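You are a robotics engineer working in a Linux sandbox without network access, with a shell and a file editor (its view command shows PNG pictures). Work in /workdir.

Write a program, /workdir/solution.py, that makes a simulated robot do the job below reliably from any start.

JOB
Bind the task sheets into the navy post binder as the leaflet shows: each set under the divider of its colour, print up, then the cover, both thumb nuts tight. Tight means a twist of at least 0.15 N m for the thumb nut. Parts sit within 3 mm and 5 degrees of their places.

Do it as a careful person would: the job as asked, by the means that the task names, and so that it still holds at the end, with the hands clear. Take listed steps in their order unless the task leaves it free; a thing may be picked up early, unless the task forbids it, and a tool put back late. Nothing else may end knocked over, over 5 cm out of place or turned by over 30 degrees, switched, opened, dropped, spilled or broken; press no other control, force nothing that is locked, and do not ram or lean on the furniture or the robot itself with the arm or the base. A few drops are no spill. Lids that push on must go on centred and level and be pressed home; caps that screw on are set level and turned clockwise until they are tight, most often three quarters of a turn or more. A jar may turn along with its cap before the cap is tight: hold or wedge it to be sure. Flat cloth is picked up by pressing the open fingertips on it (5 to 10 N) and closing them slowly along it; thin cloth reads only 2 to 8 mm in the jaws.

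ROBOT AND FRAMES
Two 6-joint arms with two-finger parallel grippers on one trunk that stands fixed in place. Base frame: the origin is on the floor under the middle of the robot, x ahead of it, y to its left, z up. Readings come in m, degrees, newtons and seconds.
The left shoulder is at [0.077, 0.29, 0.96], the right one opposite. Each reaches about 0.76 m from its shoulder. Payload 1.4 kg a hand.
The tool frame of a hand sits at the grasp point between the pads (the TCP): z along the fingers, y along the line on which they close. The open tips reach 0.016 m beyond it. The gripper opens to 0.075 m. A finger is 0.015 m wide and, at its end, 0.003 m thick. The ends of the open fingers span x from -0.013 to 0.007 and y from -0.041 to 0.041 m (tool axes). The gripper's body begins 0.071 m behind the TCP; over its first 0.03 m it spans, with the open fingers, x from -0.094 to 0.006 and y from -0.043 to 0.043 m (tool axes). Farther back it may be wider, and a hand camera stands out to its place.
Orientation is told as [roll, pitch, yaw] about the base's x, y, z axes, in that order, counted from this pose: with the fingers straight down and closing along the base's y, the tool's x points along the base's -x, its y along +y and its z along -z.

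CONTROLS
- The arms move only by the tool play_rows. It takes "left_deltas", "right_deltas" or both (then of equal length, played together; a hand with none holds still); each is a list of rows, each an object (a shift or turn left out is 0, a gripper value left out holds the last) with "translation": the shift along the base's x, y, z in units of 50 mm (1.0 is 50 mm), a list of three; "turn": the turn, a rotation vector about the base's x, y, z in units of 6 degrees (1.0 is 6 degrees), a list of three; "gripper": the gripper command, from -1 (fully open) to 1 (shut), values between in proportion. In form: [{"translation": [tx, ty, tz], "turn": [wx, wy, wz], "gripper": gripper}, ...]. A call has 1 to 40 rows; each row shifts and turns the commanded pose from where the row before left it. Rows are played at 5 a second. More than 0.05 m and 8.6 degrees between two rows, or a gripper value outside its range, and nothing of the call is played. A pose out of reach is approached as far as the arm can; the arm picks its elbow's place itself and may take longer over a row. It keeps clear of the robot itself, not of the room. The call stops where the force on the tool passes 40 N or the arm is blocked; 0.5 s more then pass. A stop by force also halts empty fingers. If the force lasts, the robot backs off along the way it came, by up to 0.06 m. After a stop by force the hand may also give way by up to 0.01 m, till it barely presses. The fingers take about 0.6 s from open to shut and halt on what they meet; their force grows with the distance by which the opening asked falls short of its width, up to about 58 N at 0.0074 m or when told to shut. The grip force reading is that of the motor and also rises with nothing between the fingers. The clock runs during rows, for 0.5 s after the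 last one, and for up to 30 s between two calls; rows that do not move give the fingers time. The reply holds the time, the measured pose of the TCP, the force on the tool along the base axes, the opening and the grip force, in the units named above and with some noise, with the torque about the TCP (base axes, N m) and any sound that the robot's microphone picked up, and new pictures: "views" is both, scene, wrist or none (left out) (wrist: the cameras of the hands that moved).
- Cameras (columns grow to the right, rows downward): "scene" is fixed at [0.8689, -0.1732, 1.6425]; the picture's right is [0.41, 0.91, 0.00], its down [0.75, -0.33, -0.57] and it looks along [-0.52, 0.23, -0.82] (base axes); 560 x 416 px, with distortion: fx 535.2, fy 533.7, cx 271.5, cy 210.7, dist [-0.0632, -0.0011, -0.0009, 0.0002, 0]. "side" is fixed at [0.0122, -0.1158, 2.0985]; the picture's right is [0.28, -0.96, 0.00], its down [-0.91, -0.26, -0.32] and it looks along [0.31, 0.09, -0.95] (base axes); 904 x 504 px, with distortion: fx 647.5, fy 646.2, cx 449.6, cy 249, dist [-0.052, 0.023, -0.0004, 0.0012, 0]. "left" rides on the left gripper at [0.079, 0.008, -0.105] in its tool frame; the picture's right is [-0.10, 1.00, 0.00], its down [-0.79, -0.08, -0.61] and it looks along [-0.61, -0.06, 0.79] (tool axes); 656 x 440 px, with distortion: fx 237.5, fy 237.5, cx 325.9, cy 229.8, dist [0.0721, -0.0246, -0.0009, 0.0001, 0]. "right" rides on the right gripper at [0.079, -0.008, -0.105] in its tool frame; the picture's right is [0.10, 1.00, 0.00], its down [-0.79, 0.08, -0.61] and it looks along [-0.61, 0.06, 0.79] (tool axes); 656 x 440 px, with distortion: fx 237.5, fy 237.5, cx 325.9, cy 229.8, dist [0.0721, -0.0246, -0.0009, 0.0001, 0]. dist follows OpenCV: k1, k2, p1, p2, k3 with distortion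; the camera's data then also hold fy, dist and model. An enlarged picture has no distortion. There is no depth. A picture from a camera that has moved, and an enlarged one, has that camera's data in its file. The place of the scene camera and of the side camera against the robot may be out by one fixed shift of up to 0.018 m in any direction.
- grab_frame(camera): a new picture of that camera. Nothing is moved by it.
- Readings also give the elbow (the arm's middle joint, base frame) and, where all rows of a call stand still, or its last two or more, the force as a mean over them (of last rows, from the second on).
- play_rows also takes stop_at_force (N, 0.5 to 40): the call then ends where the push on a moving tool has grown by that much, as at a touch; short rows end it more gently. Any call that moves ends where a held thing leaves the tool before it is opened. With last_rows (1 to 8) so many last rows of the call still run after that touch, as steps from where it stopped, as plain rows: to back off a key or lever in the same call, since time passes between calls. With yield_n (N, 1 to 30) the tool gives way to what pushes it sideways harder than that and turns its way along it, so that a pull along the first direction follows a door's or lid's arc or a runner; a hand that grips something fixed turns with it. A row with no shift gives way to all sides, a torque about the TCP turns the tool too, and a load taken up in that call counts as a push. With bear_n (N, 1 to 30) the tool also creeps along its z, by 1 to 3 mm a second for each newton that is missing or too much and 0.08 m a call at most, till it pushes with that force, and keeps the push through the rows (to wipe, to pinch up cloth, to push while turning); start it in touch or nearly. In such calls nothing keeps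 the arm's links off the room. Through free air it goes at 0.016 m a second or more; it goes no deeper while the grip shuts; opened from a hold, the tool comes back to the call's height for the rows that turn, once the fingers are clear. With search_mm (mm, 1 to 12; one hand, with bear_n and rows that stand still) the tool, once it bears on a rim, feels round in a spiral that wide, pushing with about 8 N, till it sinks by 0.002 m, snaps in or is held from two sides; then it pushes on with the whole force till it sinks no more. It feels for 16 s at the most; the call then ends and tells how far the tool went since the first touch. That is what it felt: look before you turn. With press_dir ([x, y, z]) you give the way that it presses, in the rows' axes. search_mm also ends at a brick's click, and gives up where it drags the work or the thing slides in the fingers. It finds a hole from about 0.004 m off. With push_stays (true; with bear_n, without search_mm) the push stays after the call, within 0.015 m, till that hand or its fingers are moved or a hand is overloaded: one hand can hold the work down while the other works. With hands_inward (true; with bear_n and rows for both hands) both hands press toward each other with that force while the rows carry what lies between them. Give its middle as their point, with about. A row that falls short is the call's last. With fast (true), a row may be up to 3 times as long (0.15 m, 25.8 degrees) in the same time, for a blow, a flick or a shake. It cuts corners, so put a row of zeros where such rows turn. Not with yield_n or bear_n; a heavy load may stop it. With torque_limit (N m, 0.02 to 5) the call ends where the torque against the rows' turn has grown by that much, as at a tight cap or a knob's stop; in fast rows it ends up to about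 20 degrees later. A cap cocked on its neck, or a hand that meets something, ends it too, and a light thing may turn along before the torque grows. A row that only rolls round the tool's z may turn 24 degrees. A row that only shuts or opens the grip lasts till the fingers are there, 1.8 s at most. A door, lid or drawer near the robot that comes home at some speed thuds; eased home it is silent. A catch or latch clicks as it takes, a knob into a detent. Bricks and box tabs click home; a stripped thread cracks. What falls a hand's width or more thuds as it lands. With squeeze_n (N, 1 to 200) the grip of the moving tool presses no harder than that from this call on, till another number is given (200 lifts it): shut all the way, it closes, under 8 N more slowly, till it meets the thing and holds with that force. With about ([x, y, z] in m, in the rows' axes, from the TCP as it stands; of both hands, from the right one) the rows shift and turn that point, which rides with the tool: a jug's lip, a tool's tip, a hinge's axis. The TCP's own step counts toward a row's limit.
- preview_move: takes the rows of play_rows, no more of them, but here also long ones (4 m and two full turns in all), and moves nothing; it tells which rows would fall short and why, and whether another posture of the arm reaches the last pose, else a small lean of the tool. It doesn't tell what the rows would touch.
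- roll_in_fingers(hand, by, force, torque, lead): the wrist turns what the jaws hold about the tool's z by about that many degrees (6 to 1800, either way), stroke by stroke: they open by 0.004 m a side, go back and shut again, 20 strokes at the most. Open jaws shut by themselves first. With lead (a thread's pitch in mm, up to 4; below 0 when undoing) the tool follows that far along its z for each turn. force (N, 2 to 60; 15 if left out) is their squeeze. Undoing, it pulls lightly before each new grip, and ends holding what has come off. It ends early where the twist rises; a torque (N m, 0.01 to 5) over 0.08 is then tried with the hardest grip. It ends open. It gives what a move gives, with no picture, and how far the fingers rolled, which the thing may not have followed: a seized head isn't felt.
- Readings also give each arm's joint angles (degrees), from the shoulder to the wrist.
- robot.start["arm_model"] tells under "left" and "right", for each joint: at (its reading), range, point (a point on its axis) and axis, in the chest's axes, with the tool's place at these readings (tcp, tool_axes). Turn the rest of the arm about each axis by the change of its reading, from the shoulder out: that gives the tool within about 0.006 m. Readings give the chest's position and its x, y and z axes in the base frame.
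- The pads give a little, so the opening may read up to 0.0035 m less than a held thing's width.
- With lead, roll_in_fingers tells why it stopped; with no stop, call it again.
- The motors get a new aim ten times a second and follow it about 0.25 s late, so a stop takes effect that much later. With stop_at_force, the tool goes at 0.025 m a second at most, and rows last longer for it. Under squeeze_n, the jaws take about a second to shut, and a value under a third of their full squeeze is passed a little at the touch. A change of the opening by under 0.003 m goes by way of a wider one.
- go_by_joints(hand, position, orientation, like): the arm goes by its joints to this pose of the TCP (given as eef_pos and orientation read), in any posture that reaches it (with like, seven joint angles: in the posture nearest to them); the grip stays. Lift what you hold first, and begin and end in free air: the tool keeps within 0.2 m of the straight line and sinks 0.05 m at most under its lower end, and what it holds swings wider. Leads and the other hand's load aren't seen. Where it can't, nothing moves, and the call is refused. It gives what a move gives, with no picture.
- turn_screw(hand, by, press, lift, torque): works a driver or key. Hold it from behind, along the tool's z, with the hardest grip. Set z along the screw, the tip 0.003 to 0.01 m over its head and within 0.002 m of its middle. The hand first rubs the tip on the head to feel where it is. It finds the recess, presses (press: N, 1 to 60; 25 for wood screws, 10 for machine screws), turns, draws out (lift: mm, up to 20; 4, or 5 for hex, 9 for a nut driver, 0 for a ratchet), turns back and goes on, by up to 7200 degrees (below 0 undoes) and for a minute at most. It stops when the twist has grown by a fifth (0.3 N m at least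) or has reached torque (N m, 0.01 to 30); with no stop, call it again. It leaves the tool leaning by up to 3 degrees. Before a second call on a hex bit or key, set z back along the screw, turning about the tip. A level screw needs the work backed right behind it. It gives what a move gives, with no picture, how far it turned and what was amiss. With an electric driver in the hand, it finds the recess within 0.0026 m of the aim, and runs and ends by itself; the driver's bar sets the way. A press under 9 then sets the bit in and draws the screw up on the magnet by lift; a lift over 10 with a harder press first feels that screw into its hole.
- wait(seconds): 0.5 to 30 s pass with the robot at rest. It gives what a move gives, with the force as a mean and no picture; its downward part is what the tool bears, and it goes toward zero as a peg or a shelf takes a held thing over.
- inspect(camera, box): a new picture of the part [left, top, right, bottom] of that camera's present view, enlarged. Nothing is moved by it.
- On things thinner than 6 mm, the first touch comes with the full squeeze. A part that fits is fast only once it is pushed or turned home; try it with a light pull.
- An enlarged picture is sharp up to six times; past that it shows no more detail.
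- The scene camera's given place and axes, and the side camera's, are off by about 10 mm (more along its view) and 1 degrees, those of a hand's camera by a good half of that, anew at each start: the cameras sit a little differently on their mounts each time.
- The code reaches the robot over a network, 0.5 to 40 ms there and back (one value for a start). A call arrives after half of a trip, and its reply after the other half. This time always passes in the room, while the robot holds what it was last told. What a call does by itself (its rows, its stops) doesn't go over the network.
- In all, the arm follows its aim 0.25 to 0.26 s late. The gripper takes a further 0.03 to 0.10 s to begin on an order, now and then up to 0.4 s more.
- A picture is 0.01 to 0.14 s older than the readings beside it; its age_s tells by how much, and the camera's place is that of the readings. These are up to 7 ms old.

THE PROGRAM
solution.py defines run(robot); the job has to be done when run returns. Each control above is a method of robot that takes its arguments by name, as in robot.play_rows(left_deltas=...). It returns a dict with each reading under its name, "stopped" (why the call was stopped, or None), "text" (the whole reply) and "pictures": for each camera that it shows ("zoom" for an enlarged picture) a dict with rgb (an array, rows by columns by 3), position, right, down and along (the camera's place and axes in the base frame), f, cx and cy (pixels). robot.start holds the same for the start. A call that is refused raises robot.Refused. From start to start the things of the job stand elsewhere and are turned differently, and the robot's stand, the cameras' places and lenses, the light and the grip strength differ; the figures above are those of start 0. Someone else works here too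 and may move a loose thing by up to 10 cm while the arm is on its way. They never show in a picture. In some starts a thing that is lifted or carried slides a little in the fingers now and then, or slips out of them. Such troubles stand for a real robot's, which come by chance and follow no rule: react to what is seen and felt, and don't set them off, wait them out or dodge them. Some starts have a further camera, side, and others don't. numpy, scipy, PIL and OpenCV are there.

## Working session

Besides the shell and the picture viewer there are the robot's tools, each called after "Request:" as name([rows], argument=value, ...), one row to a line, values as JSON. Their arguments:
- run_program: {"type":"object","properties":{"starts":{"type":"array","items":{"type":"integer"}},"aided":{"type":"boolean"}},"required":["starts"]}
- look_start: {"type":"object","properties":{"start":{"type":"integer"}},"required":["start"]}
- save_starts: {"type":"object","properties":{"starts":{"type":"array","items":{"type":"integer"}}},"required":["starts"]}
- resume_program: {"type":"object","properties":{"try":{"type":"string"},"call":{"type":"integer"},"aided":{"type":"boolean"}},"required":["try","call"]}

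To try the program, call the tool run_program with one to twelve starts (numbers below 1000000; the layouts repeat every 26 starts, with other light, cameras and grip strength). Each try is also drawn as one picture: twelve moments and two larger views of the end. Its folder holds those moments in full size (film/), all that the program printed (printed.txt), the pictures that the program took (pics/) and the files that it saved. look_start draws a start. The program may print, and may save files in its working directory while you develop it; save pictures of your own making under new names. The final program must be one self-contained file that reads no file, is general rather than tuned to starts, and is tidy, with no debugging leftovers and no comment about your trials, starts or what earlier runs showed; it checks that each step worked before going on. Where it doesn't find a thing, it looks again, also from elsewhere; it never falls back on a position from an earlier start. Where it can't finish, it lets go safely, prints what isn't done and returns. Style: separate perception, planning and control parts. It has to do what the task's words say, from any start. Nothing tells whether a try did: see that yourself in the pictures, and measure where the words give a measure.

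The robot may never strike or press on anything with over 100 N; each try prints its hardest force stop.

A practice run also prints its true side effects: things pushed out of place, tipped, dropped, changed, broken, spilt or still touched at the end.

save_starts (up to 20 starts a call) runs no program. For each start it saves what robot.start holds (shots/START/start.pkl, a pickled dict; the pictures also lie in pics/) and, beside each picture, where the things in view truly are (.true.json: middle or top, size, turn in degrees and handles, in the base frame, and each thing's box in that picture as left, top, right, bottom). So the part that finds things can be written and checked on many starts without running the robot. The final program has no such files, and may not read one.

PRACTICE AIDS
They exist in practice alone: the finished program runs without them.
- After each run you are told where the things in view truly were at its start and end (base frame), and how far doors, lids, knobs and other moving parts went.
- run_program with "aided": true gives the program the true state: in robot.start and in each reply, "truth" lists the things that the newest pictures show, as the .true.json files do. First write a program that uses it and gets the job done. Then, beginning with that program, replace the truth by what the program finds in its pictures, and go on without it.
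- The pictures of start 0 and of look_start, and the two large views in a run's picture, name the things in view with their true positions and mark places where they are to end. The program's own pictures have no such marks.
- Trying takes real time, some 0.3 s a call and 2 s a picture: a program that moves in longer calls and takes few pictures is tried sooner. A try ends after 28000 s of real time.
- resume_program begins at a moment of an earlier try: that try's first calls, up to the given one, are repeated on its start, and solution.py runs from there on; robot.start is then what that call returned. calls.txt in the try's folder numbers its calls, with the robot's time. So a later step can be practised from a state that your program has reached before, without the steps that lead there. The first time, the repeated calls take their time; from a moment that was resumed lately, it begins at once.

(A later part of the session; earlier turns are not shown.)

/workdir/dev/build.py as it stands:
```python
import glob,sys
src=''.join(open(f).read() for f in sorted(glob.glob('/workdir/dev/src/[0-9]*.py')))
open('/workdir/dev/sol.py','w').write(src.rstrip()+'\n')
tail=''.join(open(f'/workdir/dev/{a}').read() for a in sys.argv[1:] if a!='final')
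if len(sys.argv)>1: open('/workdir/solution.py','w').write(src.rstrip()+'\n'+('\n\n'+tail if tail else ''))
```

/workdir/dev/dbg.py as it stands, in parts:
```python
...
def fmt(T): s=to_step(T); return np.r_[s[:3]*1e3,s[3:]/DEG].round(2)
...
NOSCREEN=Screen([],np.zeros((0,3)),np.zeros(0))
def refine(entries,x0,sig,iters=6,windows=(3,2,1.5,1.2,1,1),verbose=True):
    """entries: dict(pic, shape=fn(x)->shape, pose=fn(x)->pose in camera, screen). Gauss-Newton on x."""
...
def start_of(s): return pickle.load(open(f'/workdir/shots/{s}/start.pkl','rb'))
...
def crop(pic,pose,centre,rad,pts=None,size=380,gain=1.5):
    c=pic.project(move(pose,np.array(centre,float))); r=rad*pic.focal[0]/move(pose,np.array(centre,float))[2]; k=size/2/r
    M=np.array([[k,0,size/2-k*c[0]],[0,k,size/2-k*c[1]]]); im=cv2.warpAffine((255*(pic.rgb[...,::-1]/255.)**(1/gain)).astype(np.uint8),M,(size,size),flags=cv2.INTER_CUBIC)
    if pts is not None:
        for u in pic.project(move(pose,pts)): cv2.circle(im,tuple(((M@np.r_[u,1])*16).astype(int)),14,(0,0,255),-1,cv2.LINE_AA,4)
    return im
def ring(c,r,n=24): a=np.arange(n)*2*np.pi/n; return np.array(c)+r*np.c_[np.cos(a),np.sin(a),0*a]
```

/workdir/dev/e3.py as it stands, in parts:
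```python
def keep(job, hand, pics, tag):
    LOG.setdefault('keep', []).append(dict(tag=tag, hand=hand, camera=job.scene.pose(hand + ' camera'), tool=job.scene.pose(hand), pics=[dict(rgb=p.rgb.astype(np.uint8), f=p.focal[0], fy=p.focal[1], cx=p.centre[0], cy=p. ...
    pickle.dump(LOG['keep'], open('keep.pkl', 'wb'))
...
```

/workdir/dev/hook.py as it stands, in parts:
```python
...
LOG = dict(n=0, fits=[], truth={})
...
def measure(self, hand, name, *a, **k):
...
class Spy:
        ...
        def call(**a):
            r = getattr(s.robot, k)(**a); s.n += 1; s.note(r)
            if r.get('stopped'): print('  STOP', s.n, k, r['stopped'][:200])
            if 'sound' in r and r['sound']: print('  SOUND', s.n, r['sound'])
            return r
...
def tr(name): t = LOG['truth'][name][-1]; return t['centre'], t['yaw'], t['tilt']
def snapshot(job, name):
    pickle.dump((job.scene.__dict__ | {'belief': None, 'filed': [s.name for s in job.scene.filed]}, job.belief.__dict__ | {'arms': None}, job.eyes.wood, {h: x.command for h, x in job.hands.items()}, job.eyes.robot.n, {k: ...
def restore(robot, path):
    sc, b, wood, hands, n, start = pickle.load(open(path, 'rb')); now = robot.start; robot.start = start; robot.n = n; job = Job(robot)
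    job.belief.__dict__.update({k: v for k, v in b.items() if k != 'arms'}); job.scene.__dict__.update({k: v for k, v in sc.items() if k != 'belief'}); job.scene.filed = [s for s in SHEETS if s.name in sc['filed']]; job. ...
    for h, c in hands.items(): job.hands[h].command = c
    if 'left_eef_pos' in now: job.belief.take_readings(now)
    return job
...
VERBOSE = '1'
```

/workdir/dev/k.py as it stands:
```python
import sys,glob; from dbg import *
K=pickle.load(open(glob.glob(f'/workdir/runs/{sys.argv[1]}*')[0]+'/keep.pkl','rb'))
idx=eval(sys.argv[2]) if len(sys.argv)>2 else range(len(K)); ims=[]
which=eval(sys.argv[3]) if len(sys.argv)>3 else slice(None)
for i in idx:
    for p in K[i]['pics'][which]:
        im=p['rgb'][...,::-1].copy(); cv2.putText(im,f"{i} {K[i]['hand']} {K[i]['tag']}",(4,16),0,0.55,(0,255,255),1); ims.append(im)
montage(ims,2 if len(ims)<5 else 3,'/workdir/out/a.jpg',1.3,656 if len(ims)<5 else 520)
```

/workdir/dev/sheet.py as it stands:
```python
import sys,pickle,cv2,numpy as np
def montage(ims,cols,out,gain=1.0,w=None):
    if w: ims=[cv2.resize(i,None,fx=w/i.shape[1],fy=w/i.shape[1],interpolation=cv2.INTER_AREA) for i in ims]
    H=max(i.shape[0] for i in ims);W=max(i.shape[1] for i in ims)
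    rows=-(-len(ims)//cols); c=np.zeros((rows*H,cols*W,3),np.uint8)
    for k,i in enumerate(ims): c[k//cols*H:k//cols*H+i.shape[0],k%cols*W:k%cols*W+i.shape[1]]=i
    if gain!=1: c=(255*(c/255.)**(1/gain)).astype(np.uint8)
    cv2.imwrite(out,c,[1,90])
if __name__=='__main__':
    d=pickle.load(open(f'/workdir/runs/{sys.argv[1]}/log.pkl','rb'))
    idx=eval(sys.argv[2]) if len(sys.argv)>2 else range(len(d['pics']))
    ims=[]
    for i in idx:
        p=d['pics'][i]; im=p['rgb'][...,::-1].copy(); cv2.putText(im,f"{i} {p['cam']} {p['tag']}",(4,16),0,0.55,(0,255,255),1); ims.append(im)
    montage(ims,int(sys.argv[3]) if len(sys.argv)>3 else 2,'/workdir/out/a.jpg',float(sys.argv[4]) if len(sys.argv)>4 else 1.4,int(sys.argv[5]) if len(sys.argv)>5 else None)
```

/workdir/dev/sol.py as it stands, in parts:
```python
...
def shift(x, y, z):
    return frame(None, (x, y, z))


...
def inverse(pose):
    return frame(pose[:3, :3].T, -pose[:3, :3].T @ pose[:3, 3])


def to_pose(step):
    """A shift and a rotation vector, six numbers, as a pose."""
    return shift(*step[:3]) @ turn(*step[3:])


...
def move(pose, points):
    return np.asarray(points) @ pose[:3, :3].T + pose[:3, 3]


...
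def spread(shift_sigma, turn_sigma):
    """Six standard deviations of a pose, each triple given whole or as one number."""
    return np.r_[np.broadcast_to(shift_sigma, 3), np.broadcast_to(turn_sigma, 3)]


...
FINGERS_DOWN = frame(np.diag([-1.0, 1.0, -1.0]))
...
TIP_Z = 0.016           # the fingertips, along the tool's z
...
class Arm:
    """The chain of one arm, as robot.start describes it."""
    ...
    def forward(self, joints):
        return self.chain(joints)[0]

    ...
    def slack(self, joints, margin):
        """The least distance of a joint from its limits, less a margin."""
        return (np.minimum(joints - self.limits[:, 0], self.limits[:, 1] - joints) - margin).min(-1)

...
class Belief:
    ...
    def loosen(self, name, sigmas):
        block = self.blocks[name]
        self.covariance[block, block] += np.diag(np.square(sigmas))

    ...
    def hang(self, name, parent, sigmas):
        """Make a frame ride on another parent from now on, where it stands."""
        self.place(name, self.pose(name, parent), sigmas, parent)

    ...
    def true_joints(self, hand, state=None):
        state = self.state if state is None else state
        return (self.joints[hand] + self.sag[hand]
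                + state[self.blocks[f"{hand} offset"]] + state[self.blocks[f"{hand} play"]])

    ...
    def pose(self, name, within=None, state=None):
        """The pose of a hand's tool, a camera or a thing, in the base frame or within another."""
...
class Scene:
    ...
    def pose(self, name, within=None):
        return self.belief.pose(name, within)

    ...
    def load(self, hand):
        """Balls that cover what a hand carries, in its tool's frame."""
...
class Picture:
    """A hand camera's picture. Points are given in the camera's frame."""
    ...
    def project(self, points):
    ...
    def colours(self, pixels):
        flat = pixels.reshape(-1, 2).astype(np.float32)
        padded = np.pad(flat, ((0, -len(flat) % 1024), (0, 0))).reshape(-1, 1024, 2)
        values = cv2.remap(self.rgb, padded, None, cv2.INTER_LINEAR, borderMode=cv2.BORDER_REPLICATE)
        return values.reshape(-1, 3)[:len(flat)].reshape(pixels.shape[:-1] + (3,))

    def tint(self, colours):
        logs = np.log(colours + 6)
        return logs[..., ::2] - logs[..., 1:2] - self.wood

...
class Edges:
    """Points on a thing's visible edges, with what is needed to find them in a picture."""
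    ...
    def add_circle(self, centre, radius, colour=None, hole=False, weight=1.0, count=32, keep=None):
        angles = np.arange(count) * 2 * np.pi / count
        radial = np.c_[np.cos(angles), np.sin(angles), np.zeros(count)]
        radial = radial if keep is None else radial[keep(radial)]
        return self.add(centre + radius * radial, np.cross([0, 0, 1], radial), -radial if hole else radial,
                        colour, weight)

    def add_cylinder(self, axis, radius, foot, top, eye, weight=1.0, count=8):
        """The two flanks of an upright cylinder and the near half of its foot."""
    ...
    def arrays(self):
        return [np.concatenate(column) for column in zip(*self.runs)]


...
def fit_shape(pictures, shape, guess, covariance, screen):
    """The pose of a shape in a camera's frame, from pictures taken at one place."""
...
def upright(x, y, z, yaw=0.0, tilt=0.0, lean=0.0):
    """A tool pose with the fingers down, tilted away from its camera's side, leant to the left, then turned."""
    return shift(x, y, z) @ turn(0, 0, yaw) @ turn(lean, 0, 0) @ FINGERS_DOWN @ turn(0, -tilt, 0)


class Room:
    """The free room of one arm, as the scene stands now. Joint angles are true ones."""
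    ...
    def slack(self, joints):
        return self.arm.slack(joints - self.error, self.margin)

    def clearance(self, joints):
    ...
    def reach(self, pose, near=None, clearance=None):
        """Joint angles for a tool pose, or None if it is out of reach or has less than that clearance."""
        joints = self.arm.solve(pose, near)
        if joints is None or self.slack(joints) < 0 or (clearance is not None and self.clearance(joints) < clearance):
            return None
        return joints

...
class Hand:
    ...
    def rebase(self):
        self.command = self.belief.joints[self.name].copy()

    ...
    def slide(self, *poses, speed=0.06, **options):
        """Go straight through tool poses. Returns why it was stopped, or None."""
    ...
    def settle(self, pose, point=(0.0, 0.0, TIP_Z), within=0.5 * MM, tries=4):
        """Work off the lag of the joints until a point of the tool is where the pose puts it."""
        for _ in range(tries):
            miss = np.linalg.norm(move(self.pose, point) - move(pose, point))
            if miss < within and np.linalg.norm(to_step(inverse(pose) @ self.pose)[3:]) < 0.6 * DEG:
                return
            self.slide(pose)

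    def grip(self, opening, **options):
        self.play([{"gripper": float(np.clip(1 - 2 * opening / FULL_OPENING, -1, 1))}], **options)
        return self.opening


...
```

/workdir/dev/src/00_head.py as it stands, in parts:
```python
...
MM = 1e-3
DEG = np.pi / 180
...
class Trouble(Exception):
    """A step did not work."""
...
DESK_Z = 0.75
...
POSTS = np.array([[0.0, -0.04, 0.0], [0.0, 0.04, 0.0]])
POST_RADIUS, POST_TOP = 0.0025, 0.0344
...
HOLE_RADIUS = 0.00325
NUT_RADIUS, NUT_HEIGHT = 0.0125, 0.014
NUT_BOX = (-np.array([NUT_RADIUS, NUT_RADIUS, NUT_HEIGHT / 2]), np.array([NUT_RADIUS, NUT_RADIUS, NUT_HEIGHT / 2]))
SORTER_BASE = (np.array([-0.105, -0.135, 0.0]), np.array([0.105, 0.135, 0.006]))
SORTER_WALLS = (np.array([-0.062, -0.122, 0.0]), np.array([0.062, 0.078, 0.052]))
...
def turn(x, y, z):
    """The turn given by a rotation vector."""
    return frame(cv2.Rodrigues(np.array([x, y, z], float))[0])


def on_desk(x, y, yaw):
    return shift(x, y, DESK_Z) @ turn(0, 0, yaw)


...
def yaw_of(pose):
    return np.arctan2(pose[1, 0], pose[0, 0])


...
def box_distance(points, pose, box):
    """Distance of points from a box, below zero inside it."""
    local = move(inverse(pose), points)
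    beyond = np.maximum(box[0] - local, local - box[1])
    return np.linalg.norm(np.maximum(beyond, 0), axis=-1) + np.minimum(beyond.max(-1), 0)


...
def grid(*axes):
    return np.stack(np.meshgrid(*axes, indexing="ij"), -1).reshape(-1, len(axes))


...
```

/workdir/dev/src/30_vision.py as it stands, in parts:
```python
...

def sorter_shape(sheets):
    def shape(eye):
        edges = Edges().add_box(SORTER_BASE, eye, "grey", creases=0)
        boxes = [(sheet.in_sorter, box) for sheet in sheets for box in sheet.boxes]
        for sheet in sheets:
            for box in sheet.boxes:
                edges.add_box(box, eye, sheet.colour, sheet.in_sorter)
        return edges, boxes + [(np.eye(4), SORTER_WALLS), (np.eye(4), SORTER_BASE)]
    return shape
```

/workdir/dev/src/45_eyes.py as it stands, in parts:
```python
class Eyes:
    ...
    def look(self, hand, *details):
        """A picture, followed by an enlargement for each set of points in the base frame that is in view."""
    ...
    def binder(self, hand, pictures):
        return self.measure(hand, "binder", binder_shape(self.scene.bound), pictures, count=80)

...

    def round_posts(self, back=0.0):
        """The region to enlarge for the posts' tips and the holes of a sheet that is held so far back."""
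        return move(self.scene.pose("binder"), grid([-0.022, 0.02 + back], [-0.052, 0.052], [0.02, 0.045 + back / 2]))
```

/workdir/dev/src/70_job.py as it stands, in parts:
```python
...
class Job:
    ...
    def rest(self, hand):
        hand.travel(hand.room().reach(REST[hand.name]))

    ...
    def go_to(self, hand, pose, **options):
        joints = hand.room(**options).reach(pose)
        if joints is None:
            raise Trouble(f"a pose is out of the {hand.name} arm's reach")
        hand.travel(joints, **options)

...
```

View /workdir/out/a.jpg

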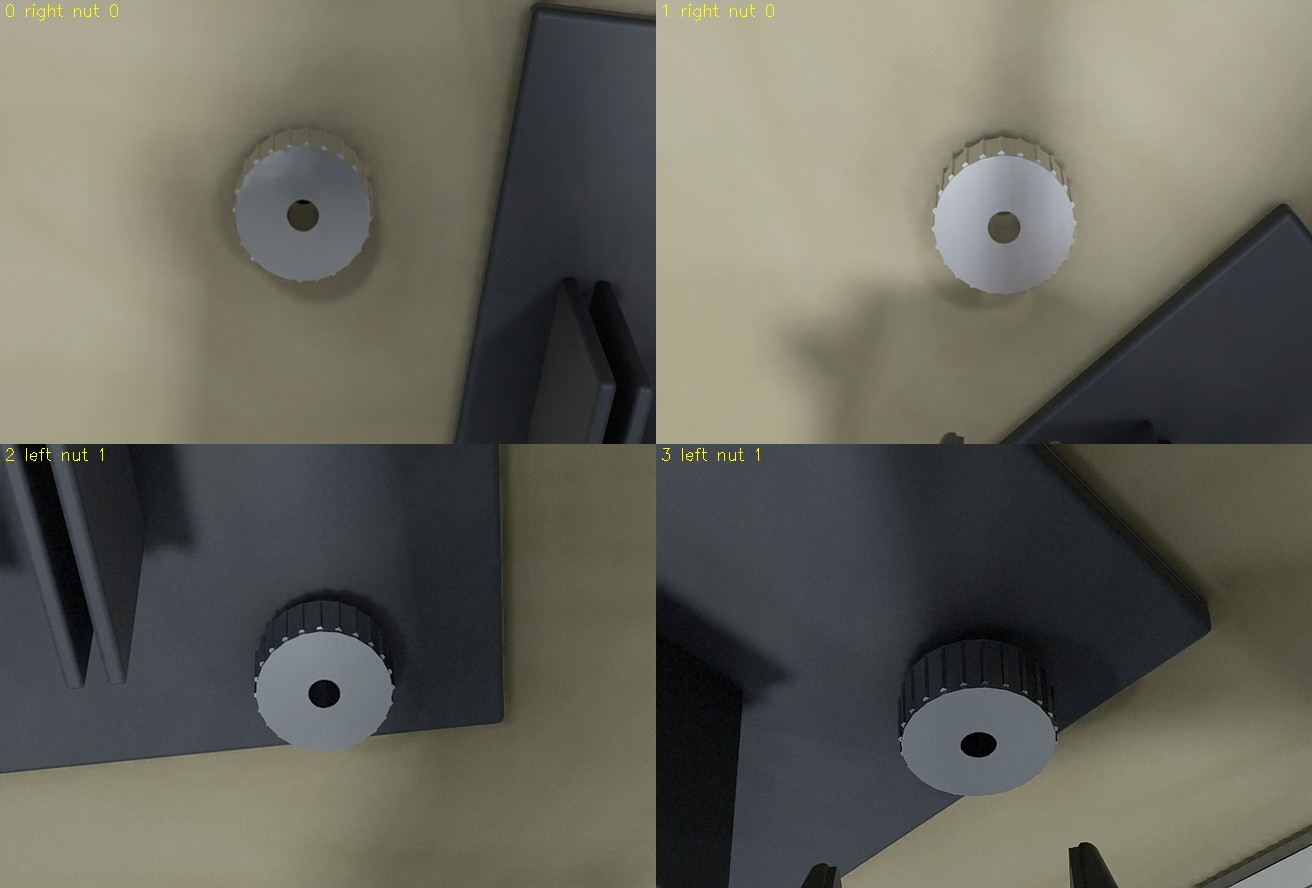

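```bash
cd /workdir; export OMP_NUM_THREADS=1 OPENBLAS_NUM_THREADS=1; cat > dev/t.py <<'E'
from dbg import *
K=pickle.load(open('/workdir/runs/013_start2/keep.pkl','rb'))
def shape_of(R,r,H):
    def shape(eye):
        e=Edges().add_circle(np.array([0,0,H/2]),R,count=48).add_circle(np.array([0,0,H/2]),r,hole=True,count=24)
        e.add_cylinder(np.zeros(3),R+.0002,-H/2,H/2,eye,weight=.5)
        return e,[]
    return shape
ims=[];ent=[];P0=[]
for k in K:
    c=np.array([0.345,-0.268,0.757]) if k['hand']=='right' else np.array([0.497,0.005,0.763])
    pics=[Picture(p,(0.08,-0.33)) for p in k['pics']]
    f=fit_shape(pics[1:],shape_of(.0121,.0028,.014),inverse(k['camera'])@shift(*c),np.diag(spread(.005,(.02,.02,.001))**2),NOSCREEN)
    print(f.share,f.count,fmt(k['camera']@f.pose),np.linalg.norm(f.pose[:3,3]), pics[1].tint(pics[1].colours(pics[1].project(move(f.pose,ring([0,0,.007],.007))))).mean(0))
    ims.append(crop(pics[1],f.pose,[0,0,.003],.02,shape_of(.0121,.0028,.014)(inverse(f.pose)[:3,3])[0].arrays()[0],500))
    i=len(P0); P0.append(f.pose)
    ent.append(dict(pic=pics[1],shape=lambda x:shape_of(.0121,x[0],x[1]),pose=lambda x,i=i:P0[i]@to_pose(x[2+6*i:8+6*i])))
x,s=refine(ent,np.r_[.0028,.014,np.zeros(24)],np.r_[.001,.002,np.tile([.01,.01,.01,.05,.05,1e-4],4)])
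print(x[:2]*1e3,s[:2]*1e3)
for i,k in enumerate(K): print(fmt(k['camera']@ent[i]['pose'](x)))
montage(ims,2,'/workdir/out/a.jpg')
E
cd dev; python3 t.py
```

```text
0.9470588235294117 98 [ 342.42 -271.37  751.98   -1.18   -1.4     0.  ] 0.2770550639599162 [-0.13  0.37]
0.9171597633136095 97 [ 340.69 -268.01  753.47   -0.04   -1.43    0.  ] 0.20034302788482927 [-0.11  0.38]
0.9058823529411765 98 [497.27   2.21 761.11  -0.96   0.59  -0.  ] 0.27291871183759325 [-0.15  0.38]
0.9 98 [500.23   0.4  761.44  -1.    -0.38   0.  ] 0.20436081522166488 [-0.16  0.39]
0 391 0.831 0.509
1 391 0.847 0.496
2 391 0.834 0.489
3 391 0.831 0.495
4 391 0.831 0.494
5 391 0.831 0.496
[ 2.84 13.56] [0.01 0.13]
[ 342.26 -271.35  752.47   -1.12   -0.92   -0.  ]
[ 340.48 -268.14  754.08   -0.23   -0.55   -0.  ]
[497.37   2.27 761.16  -0.44   0.66  -0.  ]
[499.03   1.49 763.08  -0.35   0.11  -0.  ]
```

View /workdir/out/a.jpg

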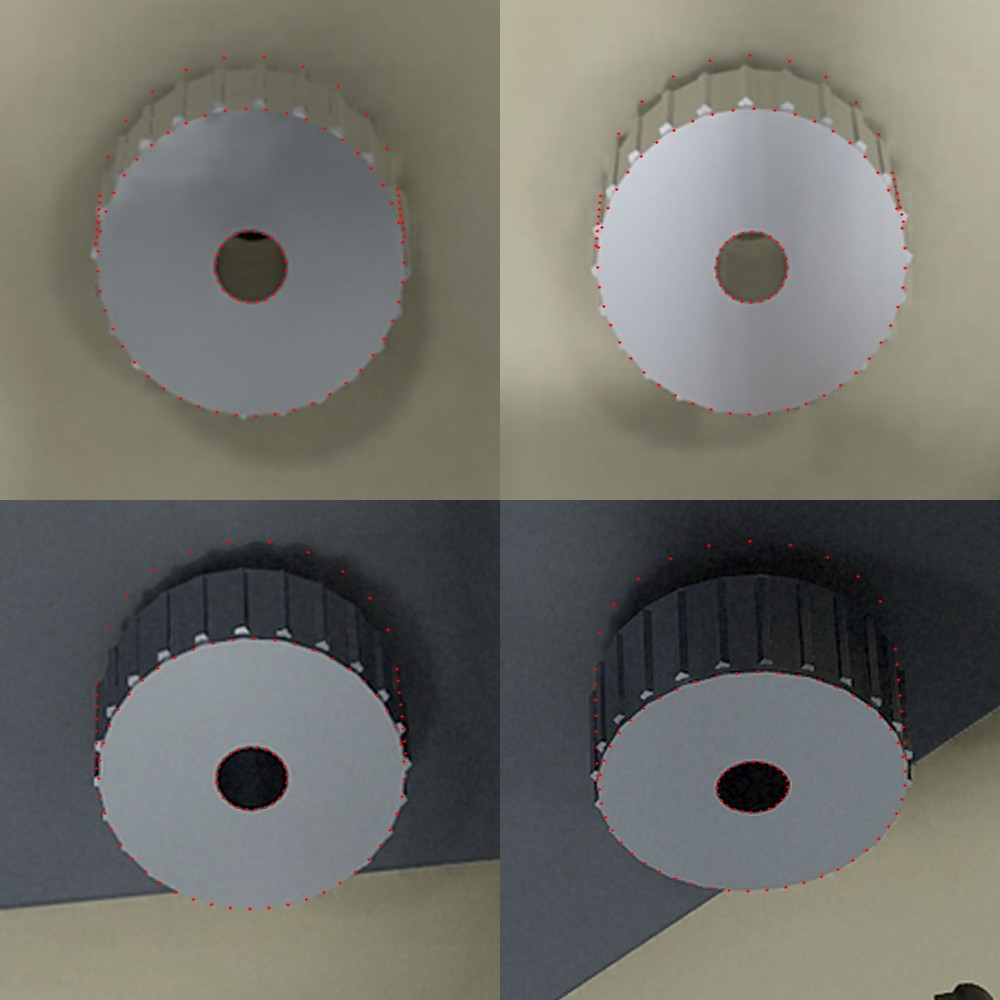

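```bash
cd /workdir; python3 - <<'E'
def sub(f,a,b):
    s=open(f).read(); assert a in s,(f,a); open(f,'w').write(s.replace(a,b))
sub('dev/src/00_head.py',"NUT_RADIUS, NUT_HEIGHT = 0.0125, 0.014\n","NUT_RADIUS, NUT_HEIGHT = 0.0125, 0.014\nNUT_FACE, NUT_BORE, NUT_WHEEL = 0.0121, 0.00284, 0.010   # two radii, and the height of the knurled wheel\n")
sub('dev/src/30_vision.py','''def sorter_shape(''','''def nut_shape(eye):
    face = np.array([0, 0, NUT_HEIGHT / 2])
    edges = Edges().add_circle(face, NUT_FACE, "steel", weight=2, count=48)
    edges.add_circle(face, NUT_BORE, hole=True, weight=2, count=24)
    return edges.add_cylinder(np.zeros(3), NUT_FACE, face[2] - NUT_WHEEL, face[2], eye, weight=0.3), []


def sorter_shape(''')
sub('dev/src/30_vision.py','''    "navy":''','''    "steel": (-0.13, 0.38, 0.15),
    "navy":''')
sub('dev/src/45_eyes.py','''    def round_posts(''','''    def nut(self, hand, name, pictures=None):
        pictures = pictures or self.look(hand, self.round_nut(name))
        return self.measure(hand, name, nut_shape, pictures, count=50)

    def round_nut(self, name):
        return self.scene.pose(name)[:3, 3] + grid(*[[-0.022, 0.022]] * 3)

    def round_posts(''')
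open('dev/src/55_task.py','a').write('''NUT_OPENING = 0.042
NUT_APPROACH = 0.05


def nut_grasp(yaw, tilt=0.0):
    """The tool's pose in a nut's frame, with the fingertips a little past the middle of its wheel."""
    return upright(0, 0, (NUT_HEIGHT - NUT_WHEEL) / 2, yaw, tilt) @ shift(0, 0, 0.0035 - TIP_Z)


def nut_ease(room, pose):
    """Below zero if a hand cannot come down to a tool pose at a nut."""
    joints = room.reach(shift(0, 0, 0.006) @ pose)
    above = None if joints is None else room.reach(pose @ shift(0, 0, -NUT_APPROACH), joints)
    if above is None:
        return -1.0
    path = np.linspace(joints, above, 4)
    return min(1.0, (room.clearance(path).min() - 0.002) / 0.005, room.slack(path).min() / (8 * DEG))


def nut_picks(scene, hand, name):
    """Ease, tilt and pose of the grasps that a hand can take of a nut."""
    room, nut = Room(scene, hand, without=[name], opening=NUT_OPENING, alone=True), scene.pose(name)
    picks = []
    for yaw, tilt in grid(np.arange(0, 360, 15) * DEG, np.array([0, 15, 30, 45, -20, -40]) * DEG):
        grasp = nut_grasp(yaw, tilt)
        pose = nut @ grasp
        if pose[2, 2] < -0.65 and abs(pose[2, 1]) < 0.2 and (ease := nut_ease(room, pose)) > 0:
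            picks.append((ease - 0.1 * abs(yaw_of(pose @ FINGERS_DOWN)), abs(tilt), grasp))
    return picks


def nut_stop(scene, hand, name):
    """A free place for a carried nut to be set down, from which the left hand can take it squarely."""
    room, grasp = Room(scene, hand, opening=NUT_OPENING, alone=True), scene.pose(hand, name)
    room.load = None
    left = Room(scene, "left", opening=NUT_OPENING, alone=True)
    left.load = None
    solids, stops = scene.solids(without=["desk"]), []
    for x, y in grid(scene.front + np.array([0.05, 0.08, 0.11, 0.15]), np.arange(-0.02, 0.3, 0.03)):
        gap = min(box_distance(np.array([x, y, DESK_Z + 0.003]), *solid) for solid in solids)
        if gap < 0.03:
            continue
        lies = on_desk(x, y, 0) @ shift(0, 0, NUT_HEIGHT / 2)
        onward = max(nut_ease(left, lies @ nut_grasp(yaw * DEG)) for yaw in (-40, 0))
        for yaw in np.arange(-20, 81, 20) * DEG * (1 if hand == "right" else -1):
            place = lies @ turn(0, 0, yaw - yaw_of(grasp @ FINGERS_DOWN))
            ease = min(onward, nut_ease(room, place @ grasp))
            if ease > 0:
                stops.append((ease + min(gap, 0.05) / 0.05, place))
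    if not stops:
        raise Trouble("there is no place to set a nut down")
    return max(stops, key=lambda stop: stop[0])[1]


''')
open('dev/src/70_job.py','w').write(open('dev/src/70_job.py').read()) if 0 else None
s=open('dev/src/70_job.py').read().rstrip()+'''

    def pick_nut(self, hand, name, grasp):
        scene = self.scene
        hand.grip(NUT_OPENING)
        self.go_to(hand, scene.pose(name) @ grasp @ shift(0, 0, -NUT_APPROACH))
        self.eyes.nut(hand.name, name)
        hand.slide(scene.pose(name) @ grasp @ shift(0, 0, -0.018))
        self.eyes.nut(hand.name, name)
        hand.slide(scene.pose(name) @ grasp)
        hand.settle(scene.pose(name) @ grasp, within=1 * MM)
        print("nut grip", hand.grip(0, squeeze_n=30), fmt(inverse(scene.pose(name) @ grasp) @ hand.pose))
        self.belief.place(name, inverse(grasp), spread((2 * MM, 2 * MM, 2 * MM), (4 * DEG, 4 * DEG, 0)), hand.name)
        scene.held[hand.name] = name
        hand.slide(shift(0, 0, 0.05) @ hand.pose)
        self.eyes.nut(hand.name, name)
        print("nut in hand", fmt(grasp @ scene.pose(name, hand.name)), fmt(scene.pose(name, hand.name)))

    def set_down_nut(self, hand, name):
        scene = self.scene
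        place = nut_stop(scene, hand.name, name)
        pose = place @ scene.pose(hand.name, name)
        self.go_to(hand, shift(0, 0, 0.04) @ pose)
        hand.slide(shift(0, 0, 0.006) @ pose)
        hand.slide(shift(0, 0, -0.004) @ pose, speed=0.03)
        print("set down", fmt(scene.pose(name)))
        hand.grip(NUT_OPENING)
        scene.held[hand.name] = None
        self.belief.place(name, place, spread((5 * MM, 5 * MM, 0.5 * MM), (1 * DEG, 1 * DEG, 0)))
        hand.slide(hand.pose @ shift(0, 0, -NUT_APPROACH))
        self.eyes.nut(hand.name, name)

    def fetch_nut(self, name):
        for _ in range(4):
            picks = [(ease - 3 * tilt - 2 * (hand != "left"), hand, tilt, grasp)
                     for hand in HANDS for ease, tilt, grasp in nut_picks(self.scene, hand, name)]
            _, hand, tilt, grasp = max(picks, key=lambda pick: pick[0])
            print("pick", hand, tilt / DEG)
            self.pick_nut(self.hands[hand], name, grasp)
            if hand == "left" and tilt == 0:
                return
            self.set_down_nut(self.hands[hand], name)
            if hand == "right":
                self.rest(self.right)


'''
open('dev/src/70_job.py','w').write(s)
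s=open('dev/e3.py').read()
open('dev/hook.py','a').write(s[:s.index('def run')])
E
cat > dev/e3.py <<'E'
def run(robot):
    job = restore(Spy(robot), '/workdir/runs/012_start2/filed.snap'); sc = job.scene; E = job.eyes; hand = job.left
    name = 'nut 1'
    job.belief.loosen(name, spread(.004, 0))
    job.fetch_nut(name)
    def over(post, h, yaw):
        nut = sc.pose(name, 'left'); B = sc.pose('binder')
        tool = upright(0, 0, 0, yaw); low = move(tool @ nut, [0, 0, -NUT_HEIGHT / 2])
        return shift(*(move(B, post + [0, 0, POST_TOP + h]) - low)) @ tool
    post = POSTS[0]; yaw = 0
    job.go_to(hand, over(post, .045, yaw))
    p = E.look('left', E.round_posts()); E.binder('left', p); keep(job, 'left', p, 'over')
    hand.slide(over(post, .025, yaw)); hand.settle(over(post, .025, yaw))
    p = E.look('left', move(sc.pose('binder'), post + grid([-.02, .02], [-.02, .02], [.025, .075]))); E.binder('left', p); E.nut('left', name, p); keep(job, 'left', p, 'near')
    def miss(): return (move(sc.pose(name, 'binder'), [0, 0, -NUT_HEIGHT / 2]) - post - [0, 0, POST_TOP]) * 1e3
    hand.slide(over(post, .005, yaw)); hand.settle(over(post, .005, yaw)); print(miss())
    snapshot(job, 'over')
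    for i in range(6):
        hand.slide(over(post, miss()[2] / 1e3 - .003, yaw)); print(miss(), hand.reply['left_ft_force'], 'lead', fmt(inverse(hand.pose) @ hand.arm.forward(hand.command + job.belief.true_joints('left') - job.belief.joints['left'])))
    p = E.look('left', E.round_nut(name)); keep(job, 'left', p, 'on'); E.nut('left', name, p); print(miss(), tr('thumb nut'))
    snapshot(job, 'on')
    r = hand.call('roll_in_fingers', hand='left', by=360, force=15, torque=0.25, lead=0.8); print(r['text']); print(miss())
    hand.rebase(); hand.grip(NUT_OPENING); p = E.look('left', E.round_nut(name)); keep(job, 'left', p, 'rolled'); print(tr('thumb nut'))
E
python3 dev/build.py hook.py e3.py
```

```text
(no output)
```

Request:
resume_program(try="012_start2", call=262, aided=true)

```text
start 2: the program ran to its end; ended at 495 s after 58 calls; force stops 0; side effects: none; picture: runs/014_start2/film.png
truly, at the start (base frame, m): navy post binder middle [0.424, 0.223, 0.767], turned 160.0 degrees; yellow task sheet set middle [0.413, -0.12, 0.83], turned -75.0 degrees; yellow divider middle [0.414, -0.212, 0.837], turned 90.0 degrees; pink task sheet set middle [0.413, -0.182, 0.83], turned -75.0 degrees; pink divider middle [0.413, -0.026, 0.837], turned 90.0 degrees; blue task sheet set middle [0.413, -0.058, 0.83], turned -75.0 degrees; blue divider middle [0.413, -0.15, 0.837], turned 90.0 degrees; navy binder cover middle [0.413, -0.089, 0.841], turned -76.0 degrees; thumb nut middle [0.497, 0.005, 0.763], turned -168.0 degrees; thumb nut middle [0.345, -0.268, 0.757], turned 48.0 degrees; desk sorter middle [0.413, -0.097, 0.776], turned -90.0 degrees; binder leaflet middle [0.672, 0.172, 0.883], turned -90.0 degrees; highlighter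 cap middle [0.559, -0.361, 0.759], turned 178.0 degrees; glue stick cap middle [0.59, -0.14, 0.831], turned -90.0 degrees; highlighter middle [0.562, -0.313, 0.759], turned 177.0 degrees; glue stick middle [0.59, -0.14, 0.793], turned -90.0 degrees
truly, at the end (base frame, m): navy post binder middle [0.421, 0.416, 0.767], turned -89.0 degrees; yellow task sheet set middle [0.421, 0.42, 0.756], turned -89.0 degrees; yellow divider middle [0.421, 0.413, 0.759], turned -89.0 degrees; pink task sheet set middle [0.421, 0.42, 0.763], turned -89.0 degrees; pink divider middle [0.421, 0.413, 0.766], turned -89.0 degrees; navy binder cover middle [0.422, 0.415, 0.775], turned -89.0 degrees; thumb nut middle [0.381, 0.482, 0.788], turned 55.0 degrees; thumb nut middle [0.345, -0.268, 0.757], turned 48.0 degrees; highlighter cap middle [0.559, -0.361, 0.759], turned 178.0 degrees; highlighter middle [0.562, -0.313, 0.759], turned 177.0 degrees; number 7 TASK UPDATE-labelled sheet middle [0.792, 0.534, 0.752], its own corners [[0.647, 0.643, 0.751], [0.641, 0.433, 0.751], [0.938, 0.425, 0.751], [0.944, 0.635, 0.752]], 100% lying open; number 2 ADMIN-labelled sheet middle [0.792, 0.552, 0.75], its own corners [[0.653, 0.67, 0.75], [0.635, 0.461, 0.75], [0.931, 0.435, 0.75], [0.949, 0.644, 0.75]], 100% lying open; binder leaflet middle [0.672, 0.172, 0.883], turned -90.0 degrees; marker pen cap middle [0.604, -0.351, 0.759], turned 2.0 degrees; desk sorter middle [0.413, -0.097, 0.776], turned -90.0 degrees; marker pen middle [0.602, -0.303, 0.759], turned 3.0 degrees
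truly, parts that move: stapler arm turns from 0 (shut) to 9 (open) degrees: -0 at the start, -0 to -0 on the way, -0 at the end
 left nut 1: True 0.99 142 d [ 1.  -0.6 -0.9 -0.1  0.7 -0. ]
  m2 left nut 1: True 0.99 114 d [-0.4 -0.2  0.4 -0.   0.2 -0. ]
nut grip 0.0222 [ 0.6 -0.5  0.6  0.4 -0.1  0.1]
  m3 left nut 1: True 0.99 134 d [ 0.7  0.2  1.2 -0.5  0.6 -0. ]
nut in hand [ 0.7  0.2  1.2 -0.5  0.6 -0. ] [  -0.2   -0.1   13.5   38.8 -144.9  -10.9]
set down [310.6  99.1 757.4  -0.2  -0.  -90.2]
  m4 left nut 1: True 0.98 196 d [ 0.1  0.7  1.2  0.  -0.3 -0. ]
pick left 0.0
  m5 left nut 1: True 0.97 194 d [-0.6 -0.  -0.8 -0.3 -0.   0. ]
  m6 left nut 1: True 0.93 194 d [-0.4  1.2 -0.1 -0.  -0.1  0.1]
nut grip 0.0234 [-0.3  0.2  0.4  0.1 -0.2 -0.1]
  m7 left nut 1: True 0.91 144 d [ 0.1  0.6  1.7 -0.2  0.8  0. ]
nut in hand [ 0.1  0.7  1.7 -0.2  0.8 -0. ] [  -0.7   -0.1   12.8  126.8 -126.8    0.7]
  m8 left binder: True 0.95 199 d [-1.3 -2.2  1.1 -0.9  0.5 -0.3]
  m9 left binder: True 0.92 149 d [-1.5 -0.9  0.1 -0.3  0.3  0. ]
  m10 left nut 1: True 0.98 144 d [ 0.  -0.1  0.1 -0.1 -0.  -0. ]
[-0.58  0.7   6.79]
snap over call 308
[0.49 0.08 5.01] [-0.1, 0.4, 1.0] lead [ 1.   0.7 -0.   0.2  0.1 -0.3]
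[-0.34 -1.14  1.26] [-2.5, -1.5, 0.3] lead [ 0.1  0.4 -0.8  0.1 -0.2 -0.2]
[ 0.07 -0.83 -2.26] [1.0, 0.0, 0.8] lead [-0.5  0.4 -1.4  0.  -0.3 -0.2]
[ 0.95 -0.66 -2.63] [-1.5, -1.4, 4.6] lead [-1.1  1.4  1.2  0.  -0.4 -0.3]
[ 0.22 -1.18 -3.31] [-1.3, -0.8, 8.9] lead [-2.1  1.6  3.5  0.  -0.5 -0.3]
[ 0.61 -1.14 -3.9 ] [-3.4, -1.8, 13.5] lead [-3.   2.2  5.8 -0.1 -1.  -0.2]
  m11 left nut 1: True 0.96 144 d [ 0. -0.  0.  0.  0.  0.]
[ 0.62 -1.14 -3.89] ([0.345, -0.268, 0.757], 48.0, 0)
snap on call 316
  STOP 317 roll_in_fingers the arm has no room for the strokes
clock: 494.0
left_eef_pos: [0.3816, 0.4807, 0.7935]
left_orientation: [-0.7, 1.2, -95.0]
left_ft_force: [2.0, 2.0, 0.1]
left_wrist_torque: [-0.07, -0.03, 0.0]
left_opening: 0.0234
left_grip_force: 15.8
left_joint angles: [-22.6, 29.3, 0.0, 113.2, 37.6, 91.4, -117.6]
left_elbow: [0.1981, 0.357, 1.1899]
right_eef_pos: [0.2845, -0.4191, 1.0302]
right_orientation: [-0.1, -17.6, 0.8]
right_ft_force: [0.8, 0.1, 0.8]
right_wrist_torque: [0.0, -0.05, 0.0]
right_opening: 0.0112
right_grip_force: 0.1
right_joint angles: [-28.8, -8.7, 0.0, 100.5, 72.7, 81.5, -28.4]
right_elbow: [0.043, -0.2902, 1.2209]
chest position: [-0.0001, -0.0002, 0.9601]
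chest axes: [[1.0, 0.0, 0.0], [0.0, 1.0, 0.0], [0.0, 0.0, 1.0]]
fingers rolled: 63.0
strokes: 4
stopped: the arm has no room for the strokes
[  1.85  -1.74 -10.25]
([0.345, -0.268, 0.757], 48.0, 0)
```

```bash
cd /workdir; python3 dev/k.py 014 'range(4)' 'slice(1,2)'; tail -4 runs/014_start2/calls.txt; cd dev; python3 -c "
from dbg import *
a=Arm(start_of(2),'left'); print(a.limits/DEG)"
```

```text
317 494.0 s roll_in_fingers
318 495.2 s play_rows
319 495.2 s grab_frame
320 495.2 s inspect
[[-148.  173.]
 [ -88.  118.]
 [   2.  175.]
 [ -88.   88.]
 [   2.  178.]
 [-118.  118.]]
```

View /workdir/out/a.jpg

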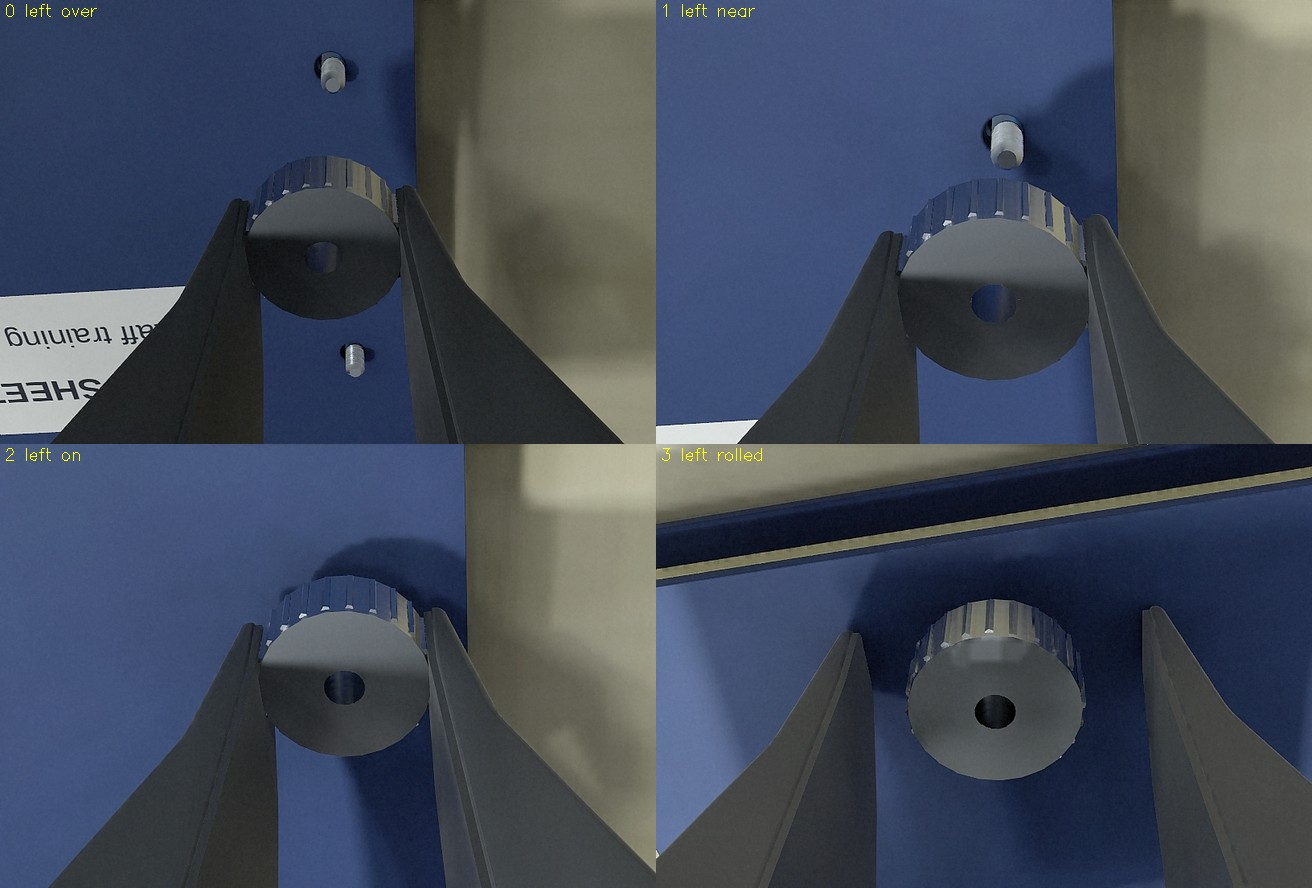

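```bash
cd /workdir; cat > dev/e3.py <<'E'
def run(robot):
    global VERBOSE; VERBOSE = ''
    job = restore(Spy(robot), '/workdir/runs/014_start2/on.snap'); sc = job.scene; E = job.eyes; hand = job.left
    name = 'nut 1'; post = POSTS[0]
    def miss(): return (move(sc.pose(name, 'binder'), [0, 0, -NUT_HEIGHT / 2]) - post - [0, 0, POST_TOP]) * 1e3
    def at(yaw, dz=0): return shift(*(sc.pose(name)[:3, 3] + [0, 0, dz])) @ nut_grasp(yaw * DEG)
    def nuts(): return [(t['centre'], t['yaw'], t['tilt']) for t in LOG['truth']['thumb nut'][-2:] if t['centre'][1] > .3][-1:], tr('navy post binder')
    hand.rebase()
    c = hand.pose[:3, 3]; yaw = 0
    for k in range(8):
        c = hand.pose[:3, 3]
        while yaw > -70:
            s = hand.slide(upright(*c, (yaw - 35) * DEG), speed=.28, torque_limit=.25); yaw -= 35
            print('   ', yaw, hand.reply['left_wrist_torque'], hand.reply['left_ft_force'], fmt(inverse(upright(*c, yaw * DEG)) @ hand.pose), hand.opening)
            if s: break
        yaw = yaw_of(hand.pose @ FINGERS_DOWN) / DEG
        hand.grip(.034); sc.held['left'] = None; job.belief.hang(name, 'binder', spread(.002, (.03, .03, 0)))
        hand.slide(*[upright(*c, y * DEG) for y in np.linspace(yaw, 70, 4)[1:]], speed=.28); yaw = 70
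        p = E.look('left', E.round_nut(name)); keep(job, 'left', p, 'rolled'); E.nut('left', name, p); print(k, miss(), nuts())
        if s: break
        hand.settle(at(70), within=.001)
        hand.grip(0, squeeze_n=25); job.belief.hang(name, 'left', spread(.001, .01))
    snapshot(job, 'rolled')
E
python3 dev/build.py hook.py e3.py
```

```text
(no output)
```

Request:
resume_program(try="014_start2", call=316, aided=true)

```text
start 2: the program ran to its end; ended at 618 s after 90 calls; force stops 0; side effects: binder nut0 is still touched; picture: runs/015_start2/film.png
truly, at the start (base frame, m): navy post binder middle [0.424, 0.223, 0.767], turned 160.0 degrees; yellow task sheet set middle [0.413, -0.12, 0.83], turned -75.0 degrees; yellow divider middle [0.414, -0.212, 0.837], turned 90.0 degrees; pink task sheet set middle [0.413, -0.182, 0.83], turned -75.0 degrees; pink divider middle [0.413, -0.026, 0.837], turned 90.0 degrees; blue task sheet set middle [0.413, -0.058, 0.83], turned -75.0 degrees; blue divider middle [0.413, -0.15, 0.837], turned 90.0 degrees; navy binder cover middle [0.413, -0.089, 0.841], turned -76.0 degrees; thumb nut middle [0.497, 0.005, 0.763], turned -168.0 degrees; thumb nut middle [0.345, -0.268, 0.757], turned 48.0 degrees; desk sorter middle [0.413, -0.097, 0.776], turned -90.0 degrees; binder leaflet middle [0.672, 0.172, 0.883], turned -90.0 degrees; highlighter cap middle [0.559, -0.361, 0.759], turned 178.0 degrees; glue stick cap middle [0.59, -0.14, 0.831], turned -90.0 degrees; highlighter middle [0.562, -0.313, 0.759], turned 177.0 degrees; glue stick middle [0.59, -0.14, 0.793], turned -90.0 degrees
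truly, at the end (base frame, m): navy post binder middle [0.419, 0.421, 0.767], turned -90.0 degrees; yellow task sheet set middle [0.418, 0.425, 0.756], turned -90.0 degrees; yellow divider middle [0.418, 0.418, 0.759], turned -90.0 degrees; pink task sheet set middle [0.418, 0.426, 0.763], turned -90.0 degrees; pink divider middle [0.418, 0.419, 0.766], turned -90.0 degrees; navy binder cover middle [0.418, 0.42, 0.775], turned -90.0 degrees; thumb nut middle [0.378, 0.488, 0.786], turned -176.0 degrees; thumb nut middle [0.345, -0.268, 0.757], turned 48.0 degrees; highlighter cap middle [0.559, -0.361, 0.759], turned 178.0 degrees; highlighter middle [0.562, -0.313, 0.759], turned 177.0 degrees; number 7 TASK UPDATE-labelled sheet middle [0.792, 0.534, 0.752], its own corners [[0.647, 0.643, 0.751], [0.641, 0.433, 0.751], [0.938, 0.425, 0.751], [0.944, 0.635, 0.752]], 100% lying open; number 2 ADMIN-labelled sheet middle [0.792, 0.552, 0.75], its own corners [[0.653, 0.67, 0.75], [0.635, 0.461, 0.75], [0.931, 0.435, 0.75], [0.949, 0.644, 0.75]], 100% lying open; marker pen cap middle [0.604, -0.351, 0.759], turned 2.0 degrees; desk sorter middle [0.413, -0.097, 0.776], turned -90.0 degrees; binder leaflet middle [0.672, 0.172, 0.883], turned -90.0 degrees; marker pen middle [0.602, -0.303, 0.759], turned 3.0 degrees
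truly, parts that move: stapler arm turns from 0 (shut) to 9 (open) degrees: -0 at the start, -0 to -0 on the way, -0 at the end
-1.1] 0.022
    0 [-0.04, 0.1, 0.12] [5.5, 1.9, 0.9] [-1.1  0.1  0.5  0.3 -0.6  0.5] 0.022
    -35 [0.12, -0.02, 0.08] [-4.9, -3.7, 1.2] [-0.7 -0.2  0.8  0.6 -0.3 -0.1] 0.022
    -70 [0.03, 0.04, 0.06] [6.3, -0.4, 0.1] [-0.9  0.3  0.5  0.5 -0.4  0.4] 0.022
2 [-2.27 -3.5  -4.74] ([([0.38, 0.484, 0.787], 133.0, 0)], ([0.421, 0.417, 0.767], -90.0, 0))
    35 [0.08, -0.12, 0.08] [-6.8, -3.0, 0.4] [-0.8  0.1  0.2  0.4 -0.2 -0.6] 0.0222
    0 [-0.01, -0.04, 0.07] [4.4, 1.3, 2.2] [-1.   0.8  0.3  0.4 -0.5  0. ] 0.0222
    -35 [-0.14, -0.04, 0.05] [5.2, 2.7, 2.3] [-1.1  1.2  0.2  0.5 -0.2  0.1] 0.0222
    -70 [-0.2, 0.12, 0.05] [7.5, 2.1, 0.7] [-0.5  1.5  0.2  0.   0.   0.5] 0.0222
3 [-2.25 -3.64 -4.86] ([([0.38, 0.484, 0.787], -2.0, 0)], ([0.421, 0.418, 0.767], -90.0, 0))
    35 [-0.03, 0.17, 0.07] [-0.5, -0.5, -0.2] [-1.  -0.3 -0.1  0.2 -0.4 -0.5] 0.022
    0 [0.1, -0.12, 0.1] [4.4, 3.1, 1.2] [-1.2  0.4  0.3  0.6  0.2 -0.1] 0.022
    -35 [-0.09, -0.04, 0.07] [-2.4, -1.4, 1.1] [-1.4  0.3  0.4  0.2 -0.5  0.3] 0.022
    -70 [-0.19, 0.01, 0.09] [5.8, 1.5, 0.4] [-1.5  0.2  0.2  0.2 -0.6  0.3] 0.022
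4 [-3.06 -5.44 -4.88] ([([0.38, 0.484, 0.787], -137.0, 0)], ([0.42, 0.418, 0.767], -89.0, 0))
    35 [0.02, 0.15, 0.07] [2.7, 2.2, 0.1] [-1.2 -1.4 -0.2  0.5 -0.4 -0.4] 0.022
    0 [0.04, 0.11, 0.08] [7.0, 2.5, 1.3] [-1.6  0.6  0.4  0.7 -0.2 -0.2] 0.022
    -35 [0.14, -0.21, 0.07] [-2.1, -1.5, -0.1] [-2.2  0.4  0.4  0.5 -0.6  0. ] 0.022
    -70 [-0.13, -0.11, 0.06] [5.0, 2.0, 0.6] [-2.1  1.   0.7  0.2 -0.2  0.3] 0.022
5 [-3.88 -6.78 -5.92] ([([0.379, 0.486, 0.787], 88.0, 0)], ([0.42, 0.419, 0.767], -90.0, 0))
    35 [-0.03, 0.01, 0.07] [1.9, 1.5, -0.2] [-1.6 -1.3 -0.8  0.4 -0.6 -0.6] 0.022
    0 [-0.04, 0.08, 0.09] [6.4, 3.0, 1.3] [-2.5  1.4 -0.3  0.5 -0.7  0.1] 0.022
    -35 [-0.01, -0.02, 0.08] [-1.1, -0.8, 1.8] [-1.7  0.6  0.3  0.  -0.4  0.3] 0.0219
    -70 [0.05, -0.15, 0.06] [6.8, -0.3, 2.9] [-0.5  0.7  0.5  0.7 -0.5 -0.1] 0.0219
6 [-4.63 -8.21 -6.67] ([([0.379, 0.487, 0.786], -47.0, 0)], ([0.419, 0.42, 0.767], -90.0, 0))
    35 [0.04, 0.01, 0.09] [-6.6, -3.4, -1.0] [-2.3 -0.7 -0.6  0.7 -0.3 -0.5] 0.0222
    0 [-0.19, -0.15, 0.11] [-1.7, 1.3, 1.1] [-3.3  0.6 -0.6  0.2 -0.6  0.2] 0.0222
    -35 [0.1, -0.19, 0.02] [-5.7, -3.2, -0.2] [-1.5  1.8 -0.2 -0.3 -0.5  0.6] 0.0222
    -70 [0.15, -0.18, -0.04] [-3.7, -2.4, -0.4] [ 0.   2.3 -0.   0.1  0.   0.3] 0.0222
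7 [-3.82 -9.18 -6.81] ([([0.379, 0.488, 0.786], 178.0, 0)], ([0.419, 0.421, 0.767], -90.0, 0))
snap rolled call 406
```

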